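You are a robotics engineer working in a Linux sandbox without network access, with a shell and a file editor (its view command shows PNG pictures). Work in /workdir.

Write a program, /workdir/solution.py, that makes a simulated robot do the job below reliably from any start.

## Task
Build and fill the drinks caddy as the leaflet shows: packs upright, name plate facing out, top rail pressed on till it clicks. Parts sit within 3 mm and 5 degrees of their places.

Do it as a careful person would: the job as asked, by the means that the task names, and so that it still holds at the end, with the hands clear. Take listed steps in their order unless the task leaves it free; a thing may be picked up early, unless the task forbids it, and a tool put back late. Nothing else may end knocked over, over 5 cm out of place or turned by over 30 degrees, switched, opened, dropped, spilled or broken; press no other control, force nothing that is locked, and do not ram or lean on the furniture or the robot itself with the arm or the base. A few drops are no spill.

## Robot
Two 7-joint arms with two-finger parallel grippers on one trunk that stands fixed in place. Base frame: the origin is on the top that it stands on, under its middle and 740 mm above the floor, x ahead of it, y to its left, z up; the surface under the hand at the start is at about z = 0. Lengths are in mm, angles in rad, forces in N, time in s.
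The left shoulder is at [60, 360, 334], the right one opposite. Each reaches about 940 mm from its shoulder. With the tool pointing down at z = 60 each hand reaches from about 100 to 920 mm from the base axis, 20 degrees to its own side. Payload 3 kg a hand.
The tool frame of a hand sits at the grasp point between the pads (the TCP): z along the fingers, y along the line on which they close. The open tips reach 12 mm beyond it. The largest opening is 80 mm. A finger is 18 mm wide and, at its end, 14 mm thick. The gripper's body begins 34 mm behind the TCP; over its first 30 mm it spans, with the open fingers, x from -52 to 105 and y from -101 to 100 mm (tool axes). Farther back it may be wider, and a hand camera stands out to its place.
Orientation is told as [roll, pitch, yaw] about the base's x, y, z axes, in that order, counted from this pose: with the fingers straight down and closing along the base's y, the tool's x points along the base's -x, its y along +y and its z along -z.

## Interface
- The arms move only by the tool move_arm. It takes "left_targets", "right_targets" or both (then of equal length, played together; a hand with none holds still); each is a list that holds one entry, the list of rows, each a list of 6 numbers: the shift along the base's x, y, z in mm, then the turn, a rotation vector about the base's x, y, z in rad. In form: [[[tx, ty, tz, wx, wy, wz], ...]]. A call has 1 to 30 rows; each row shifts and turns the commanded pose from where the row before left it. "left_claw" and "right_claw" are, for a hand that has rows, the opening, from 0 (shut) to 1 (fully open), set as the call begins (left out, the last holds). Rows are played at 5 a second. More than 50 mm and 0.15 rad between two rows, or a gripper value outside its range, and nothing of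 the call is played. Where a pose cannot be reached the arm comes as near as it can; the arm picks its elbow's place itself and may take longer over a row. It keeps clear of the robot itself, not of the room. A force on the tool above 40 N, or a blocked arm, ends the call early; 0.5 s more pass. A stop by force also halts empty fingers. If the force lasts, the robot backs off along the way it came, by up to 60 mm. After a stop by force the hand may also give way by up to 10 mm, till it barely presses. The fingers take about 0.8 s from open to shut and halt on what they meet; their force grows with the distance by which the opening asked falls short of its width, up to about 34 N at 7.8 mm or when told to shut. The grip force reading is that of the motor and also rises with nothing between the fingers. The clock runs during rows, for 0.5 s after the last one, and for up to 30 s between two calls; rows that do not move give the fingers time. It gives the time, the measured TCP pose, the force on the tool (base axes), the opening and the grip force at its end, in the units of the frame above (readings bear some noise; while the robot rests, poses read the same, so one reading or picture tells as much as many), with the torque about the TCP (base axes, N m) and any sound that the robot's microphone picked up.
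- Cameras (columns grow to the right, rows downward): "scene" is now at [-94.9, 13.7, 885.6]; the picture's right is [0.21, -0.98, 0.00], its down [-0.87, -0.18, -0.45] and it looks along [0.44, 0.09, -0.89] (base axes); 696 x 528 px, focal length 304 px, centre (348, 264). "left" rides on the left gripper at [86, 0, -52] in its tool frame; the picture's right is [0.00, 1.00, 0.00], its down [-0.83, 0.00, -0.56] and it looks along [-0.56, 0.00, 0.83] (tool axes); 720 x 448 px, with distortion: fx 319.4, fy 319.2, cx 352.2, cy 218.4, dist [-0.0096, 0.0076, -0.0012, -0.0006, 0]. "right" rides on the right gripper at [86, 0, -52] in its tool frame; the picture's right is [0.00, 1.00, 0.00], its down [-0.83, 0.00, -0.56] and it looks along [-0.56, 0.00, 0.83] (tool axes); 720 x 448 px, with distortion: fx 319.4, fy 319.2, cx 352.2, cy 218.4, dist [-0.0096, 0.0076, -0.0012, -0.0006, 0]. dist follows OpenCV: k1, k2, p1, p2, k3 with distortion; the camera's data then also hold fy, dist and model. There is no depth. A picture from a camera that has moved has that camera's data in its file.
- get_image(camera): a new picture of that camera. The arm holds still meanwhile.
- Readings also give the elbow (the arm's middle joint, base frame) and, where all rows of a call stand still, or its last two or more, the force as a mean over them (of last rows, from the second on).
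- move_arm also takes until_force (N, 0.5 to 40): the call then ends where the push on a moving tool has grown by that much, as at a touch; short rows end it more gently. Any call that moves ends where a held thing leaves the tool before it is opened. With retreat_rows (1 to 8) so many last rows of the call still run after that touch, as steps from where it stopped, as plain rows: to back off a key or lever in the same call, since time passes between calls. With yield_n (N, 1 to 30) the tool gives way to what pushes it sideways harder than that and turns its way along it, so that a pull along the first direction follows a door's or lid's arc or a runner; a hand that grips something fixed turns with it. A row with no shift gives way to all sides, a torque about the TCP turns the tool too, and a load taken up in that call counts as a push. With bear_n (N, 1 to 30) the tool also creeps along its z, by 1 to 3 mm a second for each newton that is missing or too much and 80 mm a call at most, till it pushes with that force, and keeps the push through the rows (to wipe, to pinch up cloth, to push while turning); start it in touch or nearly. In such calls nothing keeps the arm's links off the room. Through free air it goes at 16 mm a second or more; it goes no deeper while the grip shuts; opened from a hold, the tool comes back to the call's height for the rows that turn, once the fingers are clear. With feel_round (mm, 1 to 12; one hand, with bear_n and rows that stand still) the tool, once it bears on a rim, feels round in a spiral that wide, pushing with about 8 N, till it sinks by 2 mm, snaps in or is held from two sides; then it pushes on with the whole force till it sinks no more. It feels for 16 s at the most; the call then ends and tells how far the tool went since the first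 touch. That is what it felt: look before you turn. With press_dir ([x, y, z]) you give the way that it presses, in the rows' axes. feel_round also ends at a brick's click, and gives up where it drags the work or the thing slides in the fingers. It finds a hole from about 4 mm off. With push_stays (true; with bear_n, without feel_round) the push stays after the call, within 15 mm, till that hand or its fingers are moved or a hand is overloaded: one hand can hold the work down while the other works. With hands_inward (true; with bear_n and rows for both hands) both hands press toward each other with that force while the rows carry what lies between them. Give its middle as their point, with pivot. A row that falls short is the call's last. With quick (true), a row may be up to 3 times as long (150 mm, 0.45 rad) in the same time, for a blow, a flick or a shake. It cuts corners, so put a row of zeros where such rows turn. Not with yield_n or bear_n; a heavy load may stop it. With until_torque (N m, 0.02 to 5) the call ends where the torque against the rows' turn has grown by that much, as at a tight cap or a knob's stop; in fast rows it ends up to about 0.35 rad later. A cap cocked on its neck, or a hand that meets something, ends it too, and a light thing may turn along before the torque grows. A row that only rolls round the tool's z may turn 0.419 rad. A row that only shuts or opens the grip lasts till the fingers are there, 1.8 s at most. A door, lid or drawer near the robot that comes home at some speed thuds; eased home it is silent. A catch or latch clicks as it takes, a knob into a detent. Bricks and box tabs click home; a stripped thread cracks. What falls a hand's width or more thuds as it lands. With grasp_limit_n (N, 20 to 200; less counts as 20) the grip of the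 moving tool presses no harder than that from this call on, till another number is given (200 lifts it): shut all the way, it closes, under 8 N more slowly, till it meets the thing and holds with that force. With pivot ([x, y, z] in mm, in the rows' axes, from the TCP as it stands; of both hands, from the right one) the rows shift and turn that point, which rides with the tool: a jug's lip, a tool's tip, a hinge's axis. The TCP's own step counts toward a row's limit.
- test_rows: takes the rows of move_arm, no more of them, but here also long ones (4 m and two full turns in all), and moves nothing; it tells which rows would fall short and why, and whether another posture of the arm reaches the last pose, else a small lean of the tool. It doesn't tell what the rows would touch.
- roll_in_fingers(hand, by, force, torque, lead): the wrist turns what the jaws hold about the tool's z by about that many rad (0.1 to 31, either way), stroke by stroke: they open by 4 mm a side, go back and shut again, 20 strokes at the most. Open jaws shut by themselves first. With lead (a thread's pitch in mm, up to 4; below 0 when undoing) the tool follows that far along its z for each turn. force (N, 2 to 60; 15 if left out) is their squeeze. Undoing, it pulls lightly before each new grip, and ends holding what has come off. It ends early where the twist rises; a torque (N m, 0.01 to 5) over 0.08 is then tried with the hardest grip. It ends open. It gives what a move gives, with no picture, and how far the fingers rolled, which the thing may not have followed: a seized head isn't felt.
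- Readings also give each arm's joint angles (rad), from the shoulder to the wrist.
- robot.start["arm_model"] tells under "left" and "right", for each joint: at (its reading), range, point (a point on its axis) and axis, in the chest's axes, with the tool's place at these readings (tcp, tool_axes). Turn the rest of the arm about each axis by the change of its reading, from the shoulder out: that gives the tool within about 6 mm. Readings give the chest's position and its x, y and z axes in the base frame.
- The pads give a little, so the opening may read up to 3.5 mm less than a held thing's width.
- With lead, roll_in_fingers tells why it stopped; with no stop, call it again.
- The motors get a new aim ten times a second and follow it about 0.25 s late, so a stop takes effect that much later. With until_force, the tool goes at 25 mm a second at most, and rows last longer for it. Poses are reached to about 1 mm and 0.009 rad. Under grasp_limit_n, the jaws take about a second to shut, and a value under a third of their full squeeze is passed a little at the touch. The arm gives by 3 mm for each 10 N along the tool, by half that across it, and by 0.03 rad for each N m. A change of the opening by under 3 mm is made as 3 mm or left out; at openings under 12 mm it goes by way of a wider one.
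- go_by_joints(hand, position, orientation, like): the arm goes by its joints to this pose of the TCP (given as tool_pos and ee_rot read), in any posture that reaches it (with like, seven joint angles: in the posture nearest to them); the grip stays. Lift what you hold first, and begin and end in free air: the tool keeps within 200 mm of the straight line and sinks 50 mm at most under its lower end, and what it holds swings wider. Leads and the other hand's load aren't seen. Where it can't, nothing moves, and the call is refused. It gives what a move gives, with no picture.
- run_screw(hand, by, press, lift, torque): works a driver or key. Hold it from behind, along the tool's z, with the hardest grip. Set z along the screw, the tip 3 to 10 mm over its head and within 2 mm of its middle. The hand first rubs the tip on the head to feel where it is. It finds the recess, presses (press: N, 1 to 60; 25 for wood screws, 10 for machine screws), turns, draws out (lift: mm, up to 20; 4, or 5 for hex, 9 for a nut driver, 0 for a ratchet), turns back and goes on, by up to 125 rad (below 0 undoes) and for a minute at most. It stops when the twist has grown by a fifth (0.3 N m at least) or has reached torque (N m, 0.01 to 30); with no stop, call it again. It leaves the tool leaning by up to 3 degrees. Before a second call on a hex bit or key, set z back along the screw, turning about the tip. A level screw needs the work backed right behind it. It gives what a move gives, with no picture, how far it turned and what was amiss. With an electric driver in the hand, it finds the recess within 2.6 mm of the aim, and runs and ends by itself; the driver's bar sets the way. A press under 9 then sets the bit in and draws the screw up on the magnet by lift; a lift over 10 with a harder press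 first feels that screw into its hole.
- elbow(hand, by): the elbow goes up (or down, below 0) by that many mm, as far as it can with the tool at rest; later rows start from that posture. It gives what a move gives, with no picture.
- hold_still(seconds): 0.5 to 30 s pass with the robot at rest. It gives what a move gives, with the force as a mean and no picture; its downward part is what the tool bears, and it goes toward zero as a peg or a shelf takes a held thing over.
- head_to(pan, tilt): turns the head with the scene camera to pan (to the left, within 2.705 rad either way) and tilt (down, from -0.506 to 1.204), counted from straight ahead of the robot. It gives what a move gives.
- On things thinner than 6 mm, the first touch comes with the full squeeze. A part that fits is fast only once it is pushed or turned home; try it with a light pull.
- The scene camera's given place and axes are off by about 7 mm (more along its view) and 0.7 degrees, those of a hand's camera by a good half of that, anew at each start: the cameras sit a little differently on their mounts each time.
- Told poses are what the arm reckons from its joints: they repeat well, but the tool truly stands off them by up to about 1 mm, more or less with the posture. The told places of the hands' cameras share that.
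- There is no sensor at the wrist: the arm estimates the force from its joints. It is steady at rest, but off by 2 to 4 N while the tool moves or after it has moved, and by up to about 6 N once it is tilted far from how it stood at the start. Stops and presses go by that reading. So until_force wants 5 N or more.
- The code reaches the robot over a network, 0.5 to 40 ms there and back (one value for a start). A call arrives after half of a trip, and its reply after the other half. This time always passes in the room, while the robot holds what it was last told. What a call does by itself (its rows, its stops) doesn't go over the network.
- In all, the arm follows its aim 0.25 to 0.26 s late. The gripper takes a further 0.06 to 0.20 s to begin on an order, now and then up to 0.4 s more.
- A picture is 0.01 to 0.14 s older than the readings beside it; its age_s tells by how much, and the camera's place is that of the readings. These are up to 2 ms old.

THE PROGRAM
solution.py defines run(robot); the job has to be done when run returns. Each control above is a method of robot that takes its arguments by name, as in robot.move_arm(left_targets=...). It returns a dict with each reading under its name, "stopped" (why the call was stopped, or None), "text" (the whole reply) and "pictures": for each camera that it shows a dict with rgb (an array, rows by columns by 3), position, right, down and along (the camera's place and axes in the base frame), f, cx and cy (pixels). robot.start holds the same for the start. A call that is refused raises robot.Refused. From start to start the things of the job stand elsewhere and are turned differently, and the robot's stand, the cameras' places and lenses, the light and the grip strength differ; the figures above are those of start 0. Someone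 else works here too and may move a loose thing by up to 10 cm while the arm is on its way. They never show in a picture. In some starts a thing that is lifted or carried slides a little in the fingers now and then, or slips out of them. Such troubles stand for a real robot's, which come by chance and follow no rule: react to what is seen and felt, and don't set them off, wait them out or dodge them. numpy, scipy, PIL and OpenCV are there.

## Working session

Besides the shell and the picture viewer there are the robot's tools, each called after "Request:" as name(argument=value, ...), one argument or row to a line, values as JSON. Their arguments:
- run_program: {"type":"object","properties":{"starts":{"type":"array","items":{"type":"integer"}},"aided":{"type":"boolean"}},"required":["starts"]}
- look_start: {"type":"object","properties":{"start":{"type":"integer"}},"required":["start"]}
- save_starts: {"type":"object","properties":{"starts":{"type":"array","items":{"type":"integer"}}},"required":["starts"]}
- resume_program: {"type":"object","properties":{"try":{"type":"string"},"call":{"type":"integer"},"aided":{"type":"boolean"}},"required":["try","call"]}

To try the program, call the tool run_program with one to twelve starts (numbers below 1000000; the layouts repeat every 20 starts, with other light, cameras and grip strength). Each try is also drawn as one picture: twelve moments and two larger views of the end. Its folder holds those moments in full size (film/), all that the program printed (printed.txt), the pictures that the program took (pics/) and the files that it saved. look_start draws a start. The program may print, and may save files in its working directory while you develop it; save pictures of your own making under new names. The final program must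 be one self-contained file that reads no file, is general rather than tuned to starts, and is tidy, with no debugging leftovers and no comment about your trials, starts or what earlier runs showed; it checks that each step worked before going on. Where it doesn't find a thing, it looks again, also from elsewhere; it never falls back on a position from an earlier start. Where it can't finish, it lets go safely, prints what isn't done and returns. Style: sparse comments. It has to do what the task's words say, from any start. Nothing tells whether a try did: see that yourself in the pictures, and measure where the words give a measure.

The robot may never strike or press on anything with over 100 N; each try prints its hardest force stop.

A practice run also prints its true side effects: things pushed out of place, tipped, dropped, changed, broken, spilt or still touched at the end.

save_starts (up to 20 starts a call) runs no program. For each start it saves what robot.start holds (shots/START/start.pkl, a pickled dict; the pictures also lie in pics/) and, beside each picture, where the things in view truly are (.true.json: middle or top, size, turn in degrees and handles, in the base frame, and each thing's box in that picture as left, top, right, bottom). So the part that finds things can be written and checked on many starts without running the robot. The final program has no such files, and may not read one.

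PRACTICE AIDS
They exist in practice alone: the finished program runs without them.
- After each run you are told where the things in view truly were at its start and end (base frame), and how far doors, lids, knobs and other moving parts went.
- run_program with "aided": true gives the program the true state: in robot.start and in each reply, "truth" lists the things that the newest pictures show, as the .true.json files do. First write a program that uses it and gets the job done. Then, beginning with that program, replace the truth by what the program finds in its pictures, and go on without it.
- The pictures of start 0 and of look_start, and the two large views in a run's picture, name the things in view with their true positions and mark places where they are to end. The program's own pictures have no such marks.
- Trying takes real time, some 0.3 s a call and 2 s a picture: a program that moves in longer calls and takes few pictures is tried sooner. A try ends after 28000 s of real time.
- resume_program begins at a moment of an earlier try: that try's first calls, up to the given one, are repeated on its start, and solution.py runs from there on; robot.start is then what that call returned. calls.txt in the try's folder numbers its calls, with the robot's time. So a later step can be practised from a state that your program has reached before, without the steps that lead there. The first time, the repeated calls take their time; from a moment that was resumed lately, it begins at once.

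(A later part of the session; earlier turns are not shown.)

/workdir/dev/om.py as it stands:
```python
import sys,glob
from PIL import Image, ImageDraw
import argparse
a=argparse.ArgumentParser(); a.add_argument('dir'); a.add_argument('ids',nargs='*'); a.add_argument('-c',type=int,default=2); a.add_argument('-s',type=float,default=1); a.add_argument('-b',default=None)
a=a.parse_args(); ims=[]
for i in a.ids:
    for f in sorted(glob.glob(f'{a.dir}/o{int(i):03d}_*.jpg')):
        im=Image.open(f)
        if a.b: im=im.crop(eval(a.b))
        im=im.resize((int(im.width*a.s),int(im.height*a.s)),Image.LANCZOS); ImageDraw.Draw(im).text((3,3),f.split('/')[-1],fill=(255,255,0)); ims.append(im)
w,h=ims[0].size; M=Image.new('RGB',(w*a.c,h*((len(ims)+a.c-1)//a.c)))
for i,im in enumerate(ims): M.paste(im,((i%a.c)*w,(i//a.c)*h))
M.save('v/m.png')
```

```bash
cd /workdir; sed -n '/=== INSTALL/,$p' runs/011_start31/log.txt | cut -c1-250 | sed -n '18,75p'
```

```text
[59 126s r196] spot berry pic 25 True sup 0.89 [ 559.2 -211.5   -0.5   -0.     0.1    0. ] moved [-0.13 -0.59 -0.47 -0.02  0.07  0.02] truth berry drink pack [558.0, -210.0, 41.0] d=[ 1.3 -1.5 -0.5] yaw 0.0 tilt 0
[59 126s r196] TAKE name plate right [ 314.4 -198.7   10.7   -0.    -0.   -90.4] grasp [ 20.    0.   27.  180.   11.5  -0. ] goal [257.6 189.2  10.2   0.2   0.1 -96.3]
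[60 130s r201]     move_arm r 17 {'right_claw': 0.2} p [314.5, -218.8, 77.8] F [0.7, 1.3, 1.0] w 16.0 gf 0.1  
[61 130s r202] spot name plate pic 26 True sup 0.79 [ 314.  -199.8   10.8    0.    -0.   -90.5] moved [-0.45 -1.14  0.09  0.02 -0.04 -0.12] truth name plate [314.0, -197.0, 27.0] d=[-0.  -2.8  0.8] yaw -91.0 tilt 0
[62 132s r205]     move_arm r 5 {'until_force': 10} p [314.1, -220.2, 37.3] F [0.6, 1.3, 0.9] w 16.0 gf 0.0  
[63 133s r206]     move_arm r 1 {'right_claw': 0.0} p [314.1, -220.1, 37.3] F [0.5, 1.3, 0.6] w 3.6 gf 39.2  
[64 134s r209]     move_arm r 4 {} p [314.0, -220.4, 77.7] F [0.1, 0.5, -0.2] w 3.6 gf 38.8  
[64 134s r209] taken True
[65 138s r215]     move_arm r 15 {} p [255.8, 169.1, 166.9] F [0.9, 0.9, 0.1] w 3.6 gf 39.4  
[66 138s r217] grasp name plate pic 27 True sup 0.76 change in tool [-1.18 -1.58 -1.93 -0.    1.41 -0.03] at [257.9 188.3 141.9   0.2  -1.4 -96.4] truth name plate [258.0, 192.0, 157.0] d=[-0.2 -3.3  1.9] yaw -96.0 tilt 0
[66 138s r217] spot base pic 27 True sup 0.82 [317.8 183.3   0.1   0.    0.  -96.3] moved [-0.4   0.73 -0.17 -0.09  0.16 -0.  ] truth caddy base [318.0, 184.0, 9.0] d=[-0.2 -0.7  0.1] yaw -96.0 tilt 0
[67 144s r229]     move_arm r 26 {'until_force': 10} p [253.0, 168.3, 51.5] F [0.7, 1.8, 0.5] w 3.6 gf 39.1  
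[68 144s r230] grasp name plate pic 28 True sup 0.67 change in tool [-0.03 -0.03 -0.03 -0.   -0.01 -0.03] at [255.  188.5  27.    0.1  -0.1 -96.4] truth name plate [255.0, 191.0, 42.0] d=[-0.  -2.5  2. ] yaw -96.0 tilt 1
[68 144s r230] spot base pic 28 True sup 0.68 [317.7 183.4  -0.3   0.    0.  -96.2] moved [-0.11  0.12 -0.4   0.    0.    0.08] truth caddy base [318.0, 184.0, 9.0] d=[-0.3 -0.6 -0.3] yaw -96.0 tilt 0
[69 146s r234]     move_arm r 6 {'until_force': 10} p [253.4, 168.4, 49.7] F [0.7, 0.2, 0.2] w 3.6 gf 38.8  
[69 146s r234] align from [-0.25  0.38 -0.93  0.26 -0.02  0.05]
[70 147s r237]     move_arm r 4 {} p [253.0, 169.6, 49.6] F [1.2, 0.1, -0.5] w 3.6 gf 38.9  
[71 149s r239]     move_arm r 4 {} p [253.4, 169.1, 49.2] F [1.2, -0.3, -0.6] w 3.6 gf 39.6  
[71 149s r239] align to [-0.25 -0.32 -0.43  0.26 -0.02  0.05]
[72 150s r241]     move_arm r 10 {'until_force': 7} p [254.1, 168.9, 46.5] F [1.4, 0.3, 0.1] w 3.6 gf 39.1 STOP in row 5 (right hand): touch 
[72 150s r241] crept to [ -2.8 -60.   25.1   0.    6.7  -0.1]
[73 151s r243]     move_arm r 2 {'until_force': 10} p [254.2, 168.9, 48.4] F [0.7, -0.4, -1.1] w 3.6 gf 39.4  
[73 151s r243] align from [-0.26 -0.21  0.37  0.26 -0.02  0.05]
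[73 151s r243] align to [-0.26 -0.21  0.37  0.26 -0.02  0.05]
[74 153s r246]     move_arm r 10 {'until_force': 7} p [254.3, 168.5, 39.9] F [0.9, -1.0, 0.2] w 3.6 gf 39.7 STOP in row 7 (right hand): touch 
[74 153s r246] crept to [ -2.4 -59.7  18.5   0.1   6.7  -0.1]
[75 156s r251]     move_arm r 14 {'until_force': 14} p [253.8, 166.9, 37.5] F [2.8, 2.5, 9.8] w 3.6 gf 38.3  
[75 156s r251] crept to [  2.  -60.1  13.3   0.1  -0.2  -0.1]
[76 158s r256]     move_arm r 7 {} p [253.0, 165.8, 99.1] F [1.0, 0.4, -0.2] w 3.6 gf 39.2  
[76 158s r256] PRINT name plate: it stopped 3 mm above its place
[77 160s r259]     move_arm r 4 {} p [253.2, 169.5, 163.5] F [0.5, -0.4, -0.4] w 3.6 gf 38.4  
[78 160s r260] grasp name plate pic 29 True sup 0.77 change in tool [-0.09  0.03  0.02  0.    0.01  0.01] at [255.2 189.4 139.1   0.1  -0.3 -96.3] truth name plate [256.0, 193.0, 154.0] d=[-0.9 -3.5  2.1] yaw -96.0 tilt 1
[78 160s r260] spot base pic 29 True sup 0.86 [316.8 182.6  -0.    0.    0.  -96. ] moved [-0.97 -0.82  0.21  0.    0.    0.15] truth caddy base [317.0, 183.0, 9.0] d=[-0.2 -0.4 -0. ] yaw -96.0 tilt 0
[79 165s r272]     move_arm r 25 {'until_force': 10} p [252.5, 169.3, 50.8] F [0.3, 1.6, 0.3] w 3.6 gf 39.1  
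[80 165s r274] grasp name plate pic 30 True sup 0.67 change in tool [-0.01  0.03  0.02 -0.01  0.03  0.12] at [254.4 189.1  26.4   0.1  -0.3 -96.4] truth name plate [255.0, 192.0, 41.0] d=[-0.6 -2.8  2.4] yaw -96.0 tilt 1
[80 165s r274] spot base pic 30 True sup 0.62 [316.9 182.7  -0.3   0.    0.  -96. ] moved [ 0.18  0.09 -0.29  0.    0.    0.05] truth caddy base [317.0, 183.0, 9.0] d=[-0.1 -0.3 -0.3] yaw -96.0 tilt 0
[81 167s r278]     move_arm r 6 {'until_force': 10} p [252.7, 168.9, 49.1] F [0.4, 1.5, 0.1] w 3.6 gf 38.9  
[81 167s r278] align from [-0.2  -1.2  -0.43  0.42  0.08 -0.15]
[82 168s r281]     move_arm r 4 {} p [252.0, 168.6, 48.3] F [0.4, 1.2, 0.3] w 3.6 gf 38.8  
[83 170s r284]     move_arm r 4 {} p [253.5, 167.8, 48.4] F [0.1, 1.0, 0.8] w 3.6 gf 39.3  
[84 171s r286]     move_arm r 4 {} p [252.1, 167.6, 48.5] F [0.1, 1.5, 0.1] w 3.6 gf 38.9  
[85 172s r289]     move_arm r 4 {} p [252.2, 168.6, 48.5] F [0.5, 0.8, -0.1] w 3.6 gf 38.9  
[86 174s r292]     move_arm r 4 {} p [252.8, 167.0, 48.1] F [0.5, 0.8, -0.4] w 3.6 gf 39.1  
[86 174s r292] align to [-0.3   0.7   0.57  0.41  0.03 -0.17]
[87 175s r294]     move_arm r 10 {'until_force': 7} p [253.5, 167.8, 46.0] F [1.4, 1.1, 0.7] w 3.6 gf 39.1 STOP in row 5 (right hand): touch 
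[87 175s r294] crept to [ -2.7 -60.   24.6   0.1   6.6   0.2]
[88 176s r296]     move_arm r 2 {'until_force': 10} p [253.8, 169.6, 48.4] F [0.0, 0.6, 0.7] w 3.6 gf 39.0  
[88 176s r296] align from [-0.51 -1.98  0.27  0.41  0.03 -0.17]
[89 177s r299]     move_arm r 4 {} p [252.8, 167.8, 48.8] F [-0.5, 0.8, 1.3] w 3.6 gf 39.3  
[90 179s r301]     move_arm r 4 {} p [252.7, 167.4, 48.5] F [0.3, 1.0, 1.8] w 3.6 gf 38.6  
[91 180s r304]     move_arm r 4 {} p [253.9, 167.6, 48.8] F [0.6, 1.3, 1.0] w 3.6 gf 38.5  
[92 181s r306]     move_arm r 4 {} p [253.4, 168.0, 48.6] F [0.2, 1.7, 0.7] w 3.6 gf 39.2  
[92 181s r306] align to [-0.11 -0.38  0.07  0.41  0.03 -0.17]
[93 184s r310]     move_arm r 10 {'until_force': 7} p [254.0, 167.7, 39.6] F [1.1, 1.7, 1.2] w 3.6 gf 39.2 STOP in row 8 (right hand): touch 
[93 184s r310] crept to [ -2.7 -59.5  18.2   0.1   6.6   0.2]
[94 187s r317]     move_arm r 14 {'until_force': 14} p [253.5, 166.0, 37.3] F [2.4, 0.9, 10.5] w 3.6 gf 38.6  
[94 187s r317] crept to [  1.8 -59.7  13.2   0.1  -0.2  -0.2]
[95 189s r321]     move_arm r 7 {} p [251.9, 164.8, 98.7] F [0.2, 1.2, -0.5] w 3.6 gf 38.8  
```

```bash
cd /workdir && sed -n '/=== INSTALL long/,$p' runs/011_start24/log.txt | cut -c1-230 | grep -v "move_arm . [0-9]* {} .*gf [0-9.]*  $" | head -130
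```

```text
[86 183s r301] === INSTALL long side
[86 183s r301] TAKE long side left [302.6 484.8   9.5  -0.   -0.   90.1] grasp [ 28.    0.   46.  180.   11.5  -0. ] goal [298.7 155.3   9.5   0.    0.  -50. ]
[88 194s r313]     move_arm l 16 {'left_claw': 0.23} p [301.7, 512.5, 95.8] F [0.4, -0.1, -0.2] w 17.8 gf 0.1  
[89 194s r315] spot long side pic 33 True sup 0.72 [303.  485.4  10.   -0.   -0.1  90.1] moved [ 0.32  0.6   0.54  0.07 -0.04  0.04] truth long side [303.0, 485.0, 37.0] d=[-0.   0.3  0. ] yaw -90.0 tilt 0
[90 196s r317]     move_arm l 5 {'until_force': 10} p [302.6, 513.8, 56.8] F [0.7, 0.3, -2.5] w 17.8 gf 0.1  
[91 197s r320]     move_arm l 1 {'left_claw': 0.0} p [302.6, 513.8, 56.8] F [0.7, 0.0, -2.6] w 5.6 gf 33.4  
[92 199s r324] taken True
[94 204s r335] grasp long side pic 34 True sup 0.69 change in tool [ 0.   -0.03 -0.03  0.08  0.15 -0.11] at [297.4 154.9 139.4   0.2  -0.1 -50. ] truth long side [297.0, 155.0, 166.0] d=[ 0.3 -0.1  0.4] yaw 130.0 tilt 0
[94 204s r335] spot base pic 34 True sup 0.81 [327.1 182.   -0.6   0.    0.  130. ] moved [-3.04  0.33 -0.14  0.    0.    0.05] truth caddy base [328.0, 181.0, 9.0] d=[-0.9  1.  -0.6] yaw 130.0 tilt 0
[95 210s r344]     move_arm l 25 {'until_force': 10} p [313.6, 133.5, 72.6] F [-0.4, -2.3, 0.4] w 5.6 gf 32.8  
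[96 210s r346] grasp long side pic 35 True sup 0.67 change in tool [-0.39 -0.07  0.11  0.    0.13  0.06] at [294.8 155.1  26.8  -0.2   0.  -50.1] truth long side [295.0, 155.0, 53.0] d=[-0.1  0.2  0.8] yaw 130.0 tilt 0
[96 210s r346] spot base pic 35 True sup 0.79 [327.4 181.9  -0.7   0.    0.  130.1] moved [ 0.29 -0.14 -0.05  0.    0.    0.04] truth caddy base [328.0, 181.0, 9.0] d=[-0.6  0.9 -0.7] yaw 130.0 tilt 0
[97 211s r349]     move_arm l 3 {'until_force': 10} p [313.4, 134.0, 72.2] F [1.2, -2.0, -1.6] w 5.6 gf 33.0  
[97 211s r349] align from [ 0.39  0.26 -0.8   0.04  0.15  0.26]
[99 214s r353] align to [-0.31 -0.14 -0.8   0.04  0.15  0.26]
[100 217s r358]     move_arm l 10 {'until_force': 7} p [314.6, 134.1, 60.0] F [1.3, -2.4, -0.5] w 5.6 gf 33.2 STOP in row 10 (left hand): touch 
[100 217s r358] crept to [  2.   40.2  15.9   0.2   2.2 179.7]
[101 220s r364]     move_arm l 11 {'until_force': 14} p [315.3, 132.2, 56.8] F [0.1, 2.0, 2.0] w 5.6 gf 32.6 STOP in row 11 (left hand): touch 
[101 220s r364] crept to [ -1.6  41.1  11.7   0.1   0.1 180. ]
[101 220s r364] let go long side on base [ -1.6  41.1  11.7   0.1   0.1 180. ]
[102 221s r365]     move_arm l 1 {'left_claw': 0.15} p [315.3, 132.3, 56.7] F [2.3, -1.8, -0.3] w 11.5 gf 0.1  
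[104 222s r368] spot base pic 36 True sup 0.78 [326.  183.6  -0.8   0.    0.  130. ] moved [-1.35  1.7  -0.1   0.    0.   -0.1 ] truth caddy base [328.0, 181.0, 9.0] d=[-2.   2.6 -0.8] yaw 130.0 tilt 0
[104 222s r368] CHECKED long side True truth long side [297.0, 154.0, 37.0] d=[-2.4  3.2 -0.8] yaw 130.0 tilt 0
[104 222s r368] === INSTALL long side
[104 222s r368] TAKE long side left [237.4 484.9   9.5  -0.    0.1  90.1] grasp [ 84.    0.   46.  180.  -21.8 180. ] goal [357.4 209.9   9.2   0.    0.  -50. ]
[105 230s r375]     move_arm l 30 {'left_claw': 0.23} p [343.2, 454.1, 117.6] F [0.2, -1.7, 0.4] w 17.5 gf 0.1  
[106 233s r379]     move_arm l 16 {'left_claw': 0.23} p [236.4, 568.3, 94.9] F [-1.9, -1.9, -0.8] w 17.5 gf 0.0  
[107 233s r381] spot long side pic 37 True sup 0.86 [237.6 485.8   9.   -0.1   0.1  90.1] moved [ 0.15  0.9  -0.43 -0.05 -0.04 -0.02] truth long side [238.0, 485.0, 37.0] d=[-0.4  0.9 -1. ] yaw -90.0 tilt 0
[108 236s r383]     move_arm l 5 {'until_force': 10} p [237.0, 569.9, 55.0] F [-0.6, 1.5, -0.9] w 17.5 gf 0.0  
[109 237s r386]     move_arm l 1 {'left_claw': 0.0} p [236.8, 569.8, 54.8] F [-0.1, 1.5, -0.9] w 5.6 gf 33.2  
[110 238s r389] taken True
[112 243s r402] grasp long side pic 38 True sup 0.73 change in tool [-0.43 -0.05 -0.26  0.02  0.02 -0.14] at [357.2 208.6 138.4  -0.1  -0.2 -49.7] truth long side [356.0, 209.0, 167.0] d=[ 1.1 -0.3 -1.6] yaw 130.0 tilt 0
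[112 243s r402] spot base pic 38 True sup 0.69 [328.8 181.1   0.4   0.    0.  130. ] moved [ 2.82 -2.51  1.23  0.    0.    0.05] truth caddy base [328.0, 181.0, 9.0] d=[0.8 0.1 0.4] yaw 130.0 tilt 0
[113 249s r413]     move_arm l 25 {'until_force': 10} p [413.4, 142.6, 72.1] F [1.3, -1.2, 1.2] w 5.6 gf 33.1  
[114 249s r414] grasp long side pic 39 True sup 0.80 change in tool [-0.09 -0.05 -0.08  0.06 -0.01 -0.07] at [359.7 206.   25.7  -0.1  -0.2 -49.7] truth long side [359.0, 207.0, 54.0] d=[ 0.6 -0.9 -1.3] yaw 130.0 tilt 0
[114 249s r414] spot base pic 39 True sup 0.67 [329.1 181.2   0.2   0.    0.  130.1] moved [ 0.22  0.09 -0.26  0.    0.    0.09] truth caddy base [328.0, 181.0, 9.0] d=[1.1 0.2 0.2] yaw 130.0 tilt 0
[115 250s r417]     move_arm l 3 {'until_force': 10} p [413.4, 143.3, 69.0] F [1.0, -1.4, 0.7] w 5.6 gf 32.8  
[115 250s r417] align from [-0.06  1.11  0.94  0.1   0.23 -0.27]
[117 253s r422] align to [ 0.44  0.01  1.14  0.19  0.31 -0.27]
[118 256s r426]     move_arm l 10 {'until_force': 7} p [413.1, 144.1, 56.4] F [0.4, 0.0, 0.7] w 5.6 gf 33.0 STOP in row 10 (left hand): touch 
[118 256s r426] crept to [   2.5  -40.3   13.5    0.1    2.1 -179.7]
[119 258s r433]     move_arm l 11 {'until_force': 14} p [414.7, 142.7, 55.0] F [-0.7, 1.3, 2.7] w 5.6 gf 32.7 STOP in row 11 (left hand): touch 
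[119 258s r433] crept to [  -1.   -40.6    9.3    0.     0.2 -179.8]
[119 258s r433] let go long side on base [  -1.   -40.6    9.3    0.     0.2 -179.8]
[120 260s r437]     move_arm l 1 {'left_claw': 0.15} p [414.7, 142.8, 54.8] F [1.2, -1.7, 0.1] w 11.5 gf 0.1  
[122 262s r440] spot base pic 40 True sup 0.60 [328.2 180.5   0.2   0.    0.  130.2] moved [-0.89 -0.7   0.    0.    0.    0.08] truth caddy base [328.0, 181.0, 9.0] d=[ 0.2 -0.5  0.2] yaw 130.0 tilt 0
[122 262s r440] CHECKED long side False truth long side [360.0, 207.0, 37.0] d=[ 1.1 -0.6 -0.6] yaw 130.0 tilt 0
[122 262s r440] PRINT long side: it does not sit in its place
[122 262s r440] TAKE long side left [360.9 206.6   9.4  -0.    0.4 -50. ] grasp [ 84.    0.   46.  180.  -11.5 180. ] goal [359.5 206.9  10.2   0.    0.  -49.8]
[123 263s r442]     move_arm l 4 {'left_claw': 0.23} p [415.5, 141.3, 94.7] F [-0.3, -1.6, 1.1] w 17.5 gf 0.0  
[124 263s r444] spot long side pic 41 True sup 0.82 [359.8 207.8   9.6  -0.    0.4 -49.9] moved [-1.1   1.28  0.16  0.    0.02  0.04] truth long side [360.0, 207.0, 37.0] d=[-0.   0.7 -0.4] yaw 130.0 tilt 0
[125 266s r446]     move_arm l 6 {'until_force': 10} p [414.1, 142.5, 54.7] F [0.0, -2.5, -0.2] w 17.5 gf 0.0  
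[126 267s r449]     move_arm l 1 {'left_claw': 0.0} p [414.1, 142.5, 54.7] F [0.1, -2.5, -0.2] w 5.6 gf 33.2  
[127 268s r451] taken True
[129 270s r456] grasp long side pic 42 True sup 0.71 change in tool [-0.58 -0.03 -1.31 -0.01 -1.37 -0.18] at [359.8 205.5 141.4   0.2  -1.4 -49.5] truth long side [359.0, 206.0, 168.0] d=[0.3 0.  0.4] yaw 130.0 tilt 1
[129 270s r456] spot base pic 42 True sup 0.62 [329.1 180.8   0.7   0.    0.  130. ] moved [ 0.93  0.38  0.48  0.    0.   -0.15] truth caddy base [328.0, 181.0, 9.0] d=[ 1.1 -0.2  0.7] yaw 130.0 tilt 0
[130 276s r467]     move_arm l 26 {'until_force': 10} p [413.3, 141.7, 70.9] F [-0.8, -1.2, -0.8] w 5.6 gf 33.4  
[131 276s r469] grasp long side pic 43 True sup 0.85 change in tool [0.   0.04 0.36 0.03 0.06 0.19] at [359.6 205.6  26.8   0.   -0.3 -49.7] truth long side [359.0, 206.0, 54.0] d=[ 0.5 -0.3 -0.2] yaw 130.0 tilt 1
[131 276s r469] spot base pic 43 False sup 0.16 [329.1 180.8   0.7   0.    0.  130. ] moved [0. 0. 0. 0. 0. 0.] truth caddy base [328.0, 181.0, 9.0] d=[ 1.1 -0.2  0.7] yaw 130.0 tilt 0
[139 293s r512] spot base pic 44 True sup 0.72 [328.3 181.    0.3   0.    0.  130.1] moved [-0.93 -1.92  0.33  0.    0.   -1.2 ] truth caddy base [328.0, 181.0, 9.0] d=[0.3 0.  0.3] yaw 130.0 tilt 0
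[139 293s r512] spot base pic 44 True sup 0.61 [328.3 181.1   0.2   0.    0.  -49.9] moved [-0.92 -1.88  0.24  0.    0.   -1.15] truth caddy base [328.0, 181.0, 9.0] d=[0.3 0.1 0.2] yaw 130.0 tilt 0
[139 293s r512] spot base pic 44 False sup 0.21 [341.2 195.    0.    0.    0.  138.1] moved [0. 0. 0. 0. 0. 0.] truth caddy base [328.0, 181.0, 9.0] d=[13.2 14.   0. ] yaw 130.0 tilt 0
[139 293s r513] spot base pic 44 False sup 0.21 [341.2 195.    0.    0.    0.  -41.9] moved [0. 0. 0. 0. 0. 0.] truth caddy base [328.0, 181.0, 9.0] d=[13.2 14.   0. ] yaw 130.0 tilt 0
[139 293s r513] spot base pic 44 False sup 0.22 [267.2 129.    0.    0.    0.  129. ] moved [0. 0. 0. 0. 0. 0.] truth long side [297.0, 154.0, 37.0] d=[-29.8 -25.  -28. ] yaw 130.0 tilt 0
[139 293s r513] spot base pic 44 False sup 0.16 [267.2 129.    0.    0.    0.  -51. ] moved [0. 0. 0. 0. 0. 0.] truth long side [297.0, 154.0, 37.0] d=[-29.8 -25.  -28. ] yaw 130.0 tilt 0
[139 293s r513] spot base pic 44 False sup 0.27 [353.2 471.    0.    0.    0.   90.5] moved [0. 0. 0. 0. 0. 0.] truth thick middle wall [373.0, 485.0, 44.0] d=[-19.8 -14.  -35. ] yaw -90.0 tilt 0
[139 293s r513] spot base pic 44 False sup 0.25 [353.2 471.    0.    0.    0.  -89.5] moved [0. 0. 0. 0. 0. 0.] truth thick middle wall [373.0, 485.0, 44.0] d=[-19.8 -14.  -35. ] yaw -90.0 tilt 0
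[139 293s r513] PRINT long side: the base has been moved
[141 301s r531] grasp long side pic 48 True sup 0.81 change in tool [-0.05 -0.01  0.15 -0.02  0.04 -0.05] at [358.3 205.3 140.1  -0.2   0.  -49.7] truth long side [358.0, 206.0, 167.0] d=[ 0.4 -0.7  0.1] yaw 130.0 tilt 1
[141 301s r531] spot base pic 48 True sup 0.64 [328.8 181.2   1.    0.    0.  130.1] moved [0.52 0.15 0.65 0.   0.   0.04] truth caddy base [328.0, 181.0, 9.0] d=[0.8 0.2 1. ] yaw 130.0 tilt 0
[142 306s r542]     move_arm l 25 {'until_force': 10} p [413.2, 142.1, 71.2] F [0.4, -1.2, 1.9] w 5.6 gf 33.0  
[143 306s r543] grasp long side pic 49 True sup 0.83 change in tool [0.   0.   0.07 0.03 0.02 0.07] at [358.9 206.1  27.6  -0.2   0.1 -49.8] truth long side [358.0, 206.0, 55.0] d=[ 1.   0.2 -0.4] yaw 130.0 tilt 1
[143 306s r544] spot base pic 49 False sup 0.15 [328.8 181.2   1.    0.    0.  130.1] moved [0. 0. 0. 0. 0. 0.] truth caddy base [328.0, 181.0, 9.0] d=[0.8 0.2 1. ] yaw 130.0 tilt 0
[151 324s r583] spot base pic 50 True sup 0.73 [328.2 181.    0.3   0.    0.  130.1] moved [-0.77 -2.32  0.32  0.    0.   -1.21] truth caddy base [328.0, 181.0, 9.0] d=[ 0.2 -0.   0.3] yaw 130.0 tilt 0
[151 324s r583] spot base pic 50 True sup 0.62 [328.2 181.    0.2   0.    0.  -49.9] moved [-0.75 -2.29  0.18  0.    0.   -1.18] truth caddy base [328.0, 181.0, 9.0] d=[0.2 0.  0.2] yaw 130.0 tilt 0
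[151 324s r583] spot base pic 50 False sup 0.21 [340.9 195.3   0.    0.    0.  138.1] moved [0. 0. 0. 0. 0. 0.] truth caddy base [328.0, 181.0, 9.0] d=[12.9 14.3  0. ] yaw 130.0 tilt 0
[151 324s r583] spot base pic 50 False sup 0.21 [340.9 195.3   0.    0.    0.  -41.9] moved [0. 0. 0. 0. 0. 0.] truth caddy base [328.0, 181.0, 9.0] d=[12.9 14.3  0. ] yaw 130.0 tilt 0
[151 324s r583] spot base pic 50 False sup 0.29 [346.9 471.3   0.    0.    0.   90.5] moved [0. 0. 0. 0. 0. 0.] truth thick middle wall [373.0, 485.0, 44.0] d=[-26.1 -13.7 -35. ] yaw -90.0 tilt 0
[151 324s r583] spot base pic 50 True sup 0.50 [343.5 477.6   0.1   0.    0.  -90. ] moved [-3.44  6.3   0.12  0.    0.   -0.54] truth thick middle wall [373.0, 485.0, 44.0] d=[-29.5  -7.4 -34.9] yaw -90.0 tilt 0
[151 324s r584] spot base pic 50 False sup 0.21 [268.9 129.3   0.    0.    0.  129. ] moved [0. 0. 0. 0. 0. 0.] truth long side [297.0, 154.0, 37.0] d=[-28.1 -24.7 -28. ] yaw 130.0 tilt 0
[151 324s r584] spot base pic 50 False sup 0.15 [268.9 129.3   0.    0.    0.  -51. ] moved [0. 0. 0. 0. 0. 0.] truth long side [297.0, 154.0, 37.0] d=[-28.1 -24.7 -28. ] yaw 130.0 tilt 0
[151 324s r584] PRINT long side: the base has been moved
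[153 332s r599] grasp long side pic 54 True sup 0.78 change in tool [-0.01 -0.01  0.   -0.02  0.01 -0.06] at [358.5 204.9 139.7   0.   -0.  -49.7] truth long side [358.0, 205.0, 167.0] d=[ 0.5 -0.1 -0.3] yaw 130.0 tilt 1
[153 332s r599] spot base pic 54 True sup 0.66 [328.9 181.2   1.    0.    0.  130.1] moved [0.72 0.16 0.7  0.   0.   0.04] truth caddy base [328.0, 181.0, 9.0] d=[0.9 0.2 1. ] yaw 130.0 tilt 0
[154 337s r609]     move_arm l 25 {'until_force': 10} p [412.8, 141.5, 71.3] F [-0.9, -1.6, 0.2] w 5.6 gf 32.7  
[155 337s r610] grasp long side pic 55 True sup 0.87 change in tool [0.02 0.02 0.41 0.03 0.08 0.07] at [358.8 205.6  27.1  -0.    0.  -49.8] truth long side [358.0, 206.0, 54.0] d=[ 0.8 -0.4  0.1] yaw 130.0 tilt 1
[155 337s r610] spot base pic 55 True sup 0.47 [329.2 181.2   0.6   0.    0.  130.1] moved [ 0.37  0.08 -0.43  0.    0.   -0.04] truth caddy base [328.0, 181.0, 9.0] d=[1.2 0.2 0.6] yaw 130.0 tilt 0
[156 338s r612]     move_arm l 3 {'until_force': 10} p [412.7, 142.4, 68.2] F [0.2, -0.2, 0.2] w 5.6 gf 33.3  
[156 338s r612] align from [ 1.47  1.56  0.3  -0.13  0.12 -0.11]
[161 345s r623] align to [ 0.17 -0.14  0.2  -0.13  0.12 -0.11]
[162 348s r627]     move_arm l 10 {'until_force': 7} p [414.5, 143.7, 56.5] F [0.0, -0.6, 0.9] w 5.6 gf 33.5 STOP in row 9 (left hand): touch 
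[162 348s r627] crept to [   2.5  -41.1   15.5    0.2    2.5 -179.9]
[163 350s r631]     move_arm l 11 {'until_force': 14} p [415.2, 142.5, 55.4] F [-3.6, 3.2, 2.8] w 5.6 gf 32.9 STOP in row 10 (left hand): touch 
[163 350s r631] crept to [  -0.4  -40.4   11.4   -0.2    0.4 -179.7]
[163 350s r631] let go long side on base [  -0.4  -40.4   11.4   -0.2    0.4 -179.7]
[164 352s r634]     move_arm l 1 {'left_claw': 0.15} p [415.0, 142.5, 55.3] F [0.2, -0.4, -0.2] w 11.5 gf 0.1  
[166 353s r637] spot base pic 56 True sup 0.66 [329.  182.1   0.7   0.    0.  130.2] moved [-0.2   0.85  0.13  0.    0.    0.09] truth caddy base [328.0, 181.0, 9.0] d=[1.  1.1 0.7] yaw 130.0 tilt 0
[166 353s r637] CHECKED long side True truth long side [360.0, 207.0, 37.0] d=[0.4 1.5 0.7] yaw 130.0 tilt 0
[166 353s r637] === INSTALL middle wall
[166 353s r637] TAKE middle wall left [372.7 484.9   8.5   0.1  -0.   90.1] grasp [104.    0.   44.  180.  -11.5 180. ] goal [329.  182.1  10.7   0.    0.  -49.8]
[167 358s r642]     move_arm l 22 {'left_claw': 0.35} p [370.3, 587.7, 91.9] F [-2.0, -1.1, 0.6] w 27.6 gf 0.0  
[168 358s r643] spot middle wall pic 57 True sup 0.76 [372.4 486.3   8.6   0.1   0.   90.1] moved [-0.32  1.41  0.16 -0.03  0.   -0.02] truth thick middle wall [373.0, 485.0, 44.0] d=[-0.6  1.3 -1.4] yaw -90.0 tilt 0
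[169 361s r646]     move_arm l 5 {'until_force': 10} p [369.9, 588.4, 52.2] F [-0.8, -0.1, -0.6] w 27.6 gf 0.1  
[170 362s r648]     move_arm l 1 {'left_claw': 0.0} p [369.8, 588.5, 52.2] F [-0.6, 0.1, -0.6] w 15.7 gf 33.3  
[171 363s r651] taken True
[173 369s r665] grasp middle wall pic 58 True sup 0.42 change in tool [-1.44  0.57 -0.    0.01  0.21  0.13] at [328.8 179.  139.8  -0.2   0.2 -49.9] truth thick middle wall [328.0, 179.0, 177.0] d=[ 1.   0.  -3.2] yaw 130.0 tilt 0
[173 369s r665] spot base pic 58 True sup 0.61 [329.1 182.1   1.3   0.    0.  130. ] moved [ 0.03 -0.01  0.55  0.    0.   -0.21] truth caddy base [328.0, 181.0, 9.0] d=[1.1 1.1 1.3] yaw 130.0 tilt 0
[174 375s r675]     move_arm l 25 {'until_force': 10} p [391.6, 100.6, 71.8] F [0.7, -0.6, -1.5] w 15.7 gf 33.0  
[175 375s r676] grasp middle wall pic 59 True sup 0.51 change in tool [-0.23  0.12  0.09  0.    0.01  0.09] at [326.4 178.6  26.6  -0.2  -0.1 -50.1] truth thick middle wall [325.0, 179.0, 63.0] d=[ 1.5 -0.3 -2.4] yaw 130.0 tilt 0
[175 375s r676] spot base pic 59 True sup 0.62 [329.2 182.2   1.5   0.    0.  130.1] moved [0.1  0.08 0.2  0.   0.   0.19] truth caddy base [328.0, 181.0, 9.0] d=[1.2 1.2 1.5] yaw 130.0 tilt 0
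[176 376s r679]     move_arm l 3 {'until_force': 10} p [391.0, 102.0, 68.3] F [0.5, -1.2, 0.1] w 15.7 gf 32.9  
[176 376s r679] align from [ 3.12  2.6   1.02  0.15  0.04 -0.15]
[179 380s r687] align to [ 0.22 -0.    0.72  0.19  0.08 -0.15]
[180 382s r693]     move_arm l 10 {'until_force': 7} p [393.9, 104.5, 53.2] F [0.5, -1.8, 1.4] w 15.7 gf 33.0  
[180 382s r693] crept to [   2.8    0.5   11.    -0.1    2.3 -179.9]
[181 385s r699]     move_arm l 11 {'until_force': 14} p [395.6, 102.5, 52.3] F [-1.6, 2.4, 1.9] w 15.7 gf 33.1 STOP in row 10 (left hand): touch 
[181 385s r699] crept to [ -1.5   0.2   6.1  -0.1   0.  180. ]
[181 385s r699] let go middle wall on base [ -1.5   0.2   6.1  -0.1   0.  180. ]
[182 386s r701]     move_arm l 1 {'left_claw': 0.28} p [395.6, 102.6, 52.3] F [0.5, -1.1, 0.2] w 21.7 gf 0.0  
[184 388s r704] spot base pic 60 True sup 0.55 [328.8 183.    1.9   0.    0.  130.2] moved [-0.35  0.83  0.46  0.    0.    0.07] truth caddy base [328.0, 181.0, 9.0] d=[0.8 2.  1.9] yaw 130.0 tilt 0
[184 388s r704] CHECKED middle wall True truth thick middle wall [329.0, 181.0, 44.0] d=[-0.2  2.   1.9] yaw 130.0 tilt 0
[184 388s r705] === INSTALL divider
[184 388s r705] TAKE divider left [ 272.6 -193.6   10.4    0.    -0.    90. ] grasp [ 23.    0.   38.  180.  -21.8 180. ] goal [256.5 268.5  19.9   0.    0.   40.2]
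[185 394s r710]     move_arm l 24 {'left_claw': 0.23} p [269.7, -173.4, 88.3] F [-1.9, 0.3, -0.1] w 17.8 gf 0.0  
[186 394s r712] spot divider pic 61 True sup 0.83 [ 272.3 -194.6   10.2    0.    -0.    89.8] moved [-0.24 -0.97 -0.17 -0.    0.01 -0.15] truth dark divider [272.0, -195.0, 33.0] d=[0.3 0.4 0.2] yaw 0.0 tilt 0
[187 396s r714]     move_arm l 5 {'until_force': 10} p [269.6, -173.9, 48.1] F [-0.4, 0.5, -2.0] w 17.8 gf 0.1  
[188 398s r717]     move_arm l 1 {'left_claw': 0.0} p [269.6, -173.9, 48.2] F [-1.6, -0.2, -0.8] w 5.6 gf 33.0  
[189 399s r720] taken True
[191 405s r735] grasp divider pic 62 True sup 0.76 change in tool [-2.67  0.58  3.1  -0.01  0.74 -0.16] at [253.9 266.6  85.8   0.    0.6  40.7] truth dark divider [255.0, 267.0, 113.0] d=[-0.9 -0.2 -4.3] yaw -49.0 tilt 0
[191 405s r735] spot base pic 62 True sup 0.60 [329.3 181.5   0.4   0.    0.  130.4] moved [ 0.45 -1.47 -1.49  0.    0.    0.16] truth caddy base [328.0, 181.0, 9.0] d=[1.3 0.5 0.4] yaw 130.0 tilt 0
```

```bash
cd /workdir && tail -32 runs/011_start24/log.txt | cut -c1-230 | head -14; python3 dev/om.py runs/011_start24 62 40 43 -c 2 -s 0.8; ls runs/011_start24 | tail -22
```

```text
[202 424s r770] crept to [112.    0.2  29.1  -0.   -0.4 -90. ]
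[203 426s r774]     move_arm l 6 {} p [272.2, 280.1, 131.4] F [0.7, -1.6, 0.7] w 5.6 gf 33.6  stops so far: 1, the hardest at 40 N
[203 426s r774] PRINT divider: it stopped 11 mm above its place
[203 426s r774] Traceback (most recent call last):
  File "solution.py", line 1361, in install
    return self.insert(grip.arm, home, attempt)
           ~~~~~~~~~~~^^^^^^^^^^^^^^^^^^^^^^^^^
  File "solution.py", line 1457, in insert
    raise Trouble("it stopped %.0f mm above its place" % high)
<run_path>.Trouble: it stopped 11 mm above its place

During handling of the above exception, another exception occurred:

Traceback (most recent call last):
o056_spot_base.jpg
o057_spot_middlewall.jpg
o058_grasp_middlewall.jpg
o058_spot_base.jpg
o059_grasp_middlewall.jpg
o059_spot_base.jpg
o060_check_middlewall.jpg
o060_spot_base.jpg
o061_spot_divider.jpg
o062_grasp_divider.jpg
o062_spot_base.jpg
o063_grasp_divider.jpg
o063_spot_base.jpg
pics
printed.txt
solution.py
state_0045.pkl
state_0086.pkl
state_0104.pkl
state_0166.pkl
state_0184.pkl
views.pkl
```

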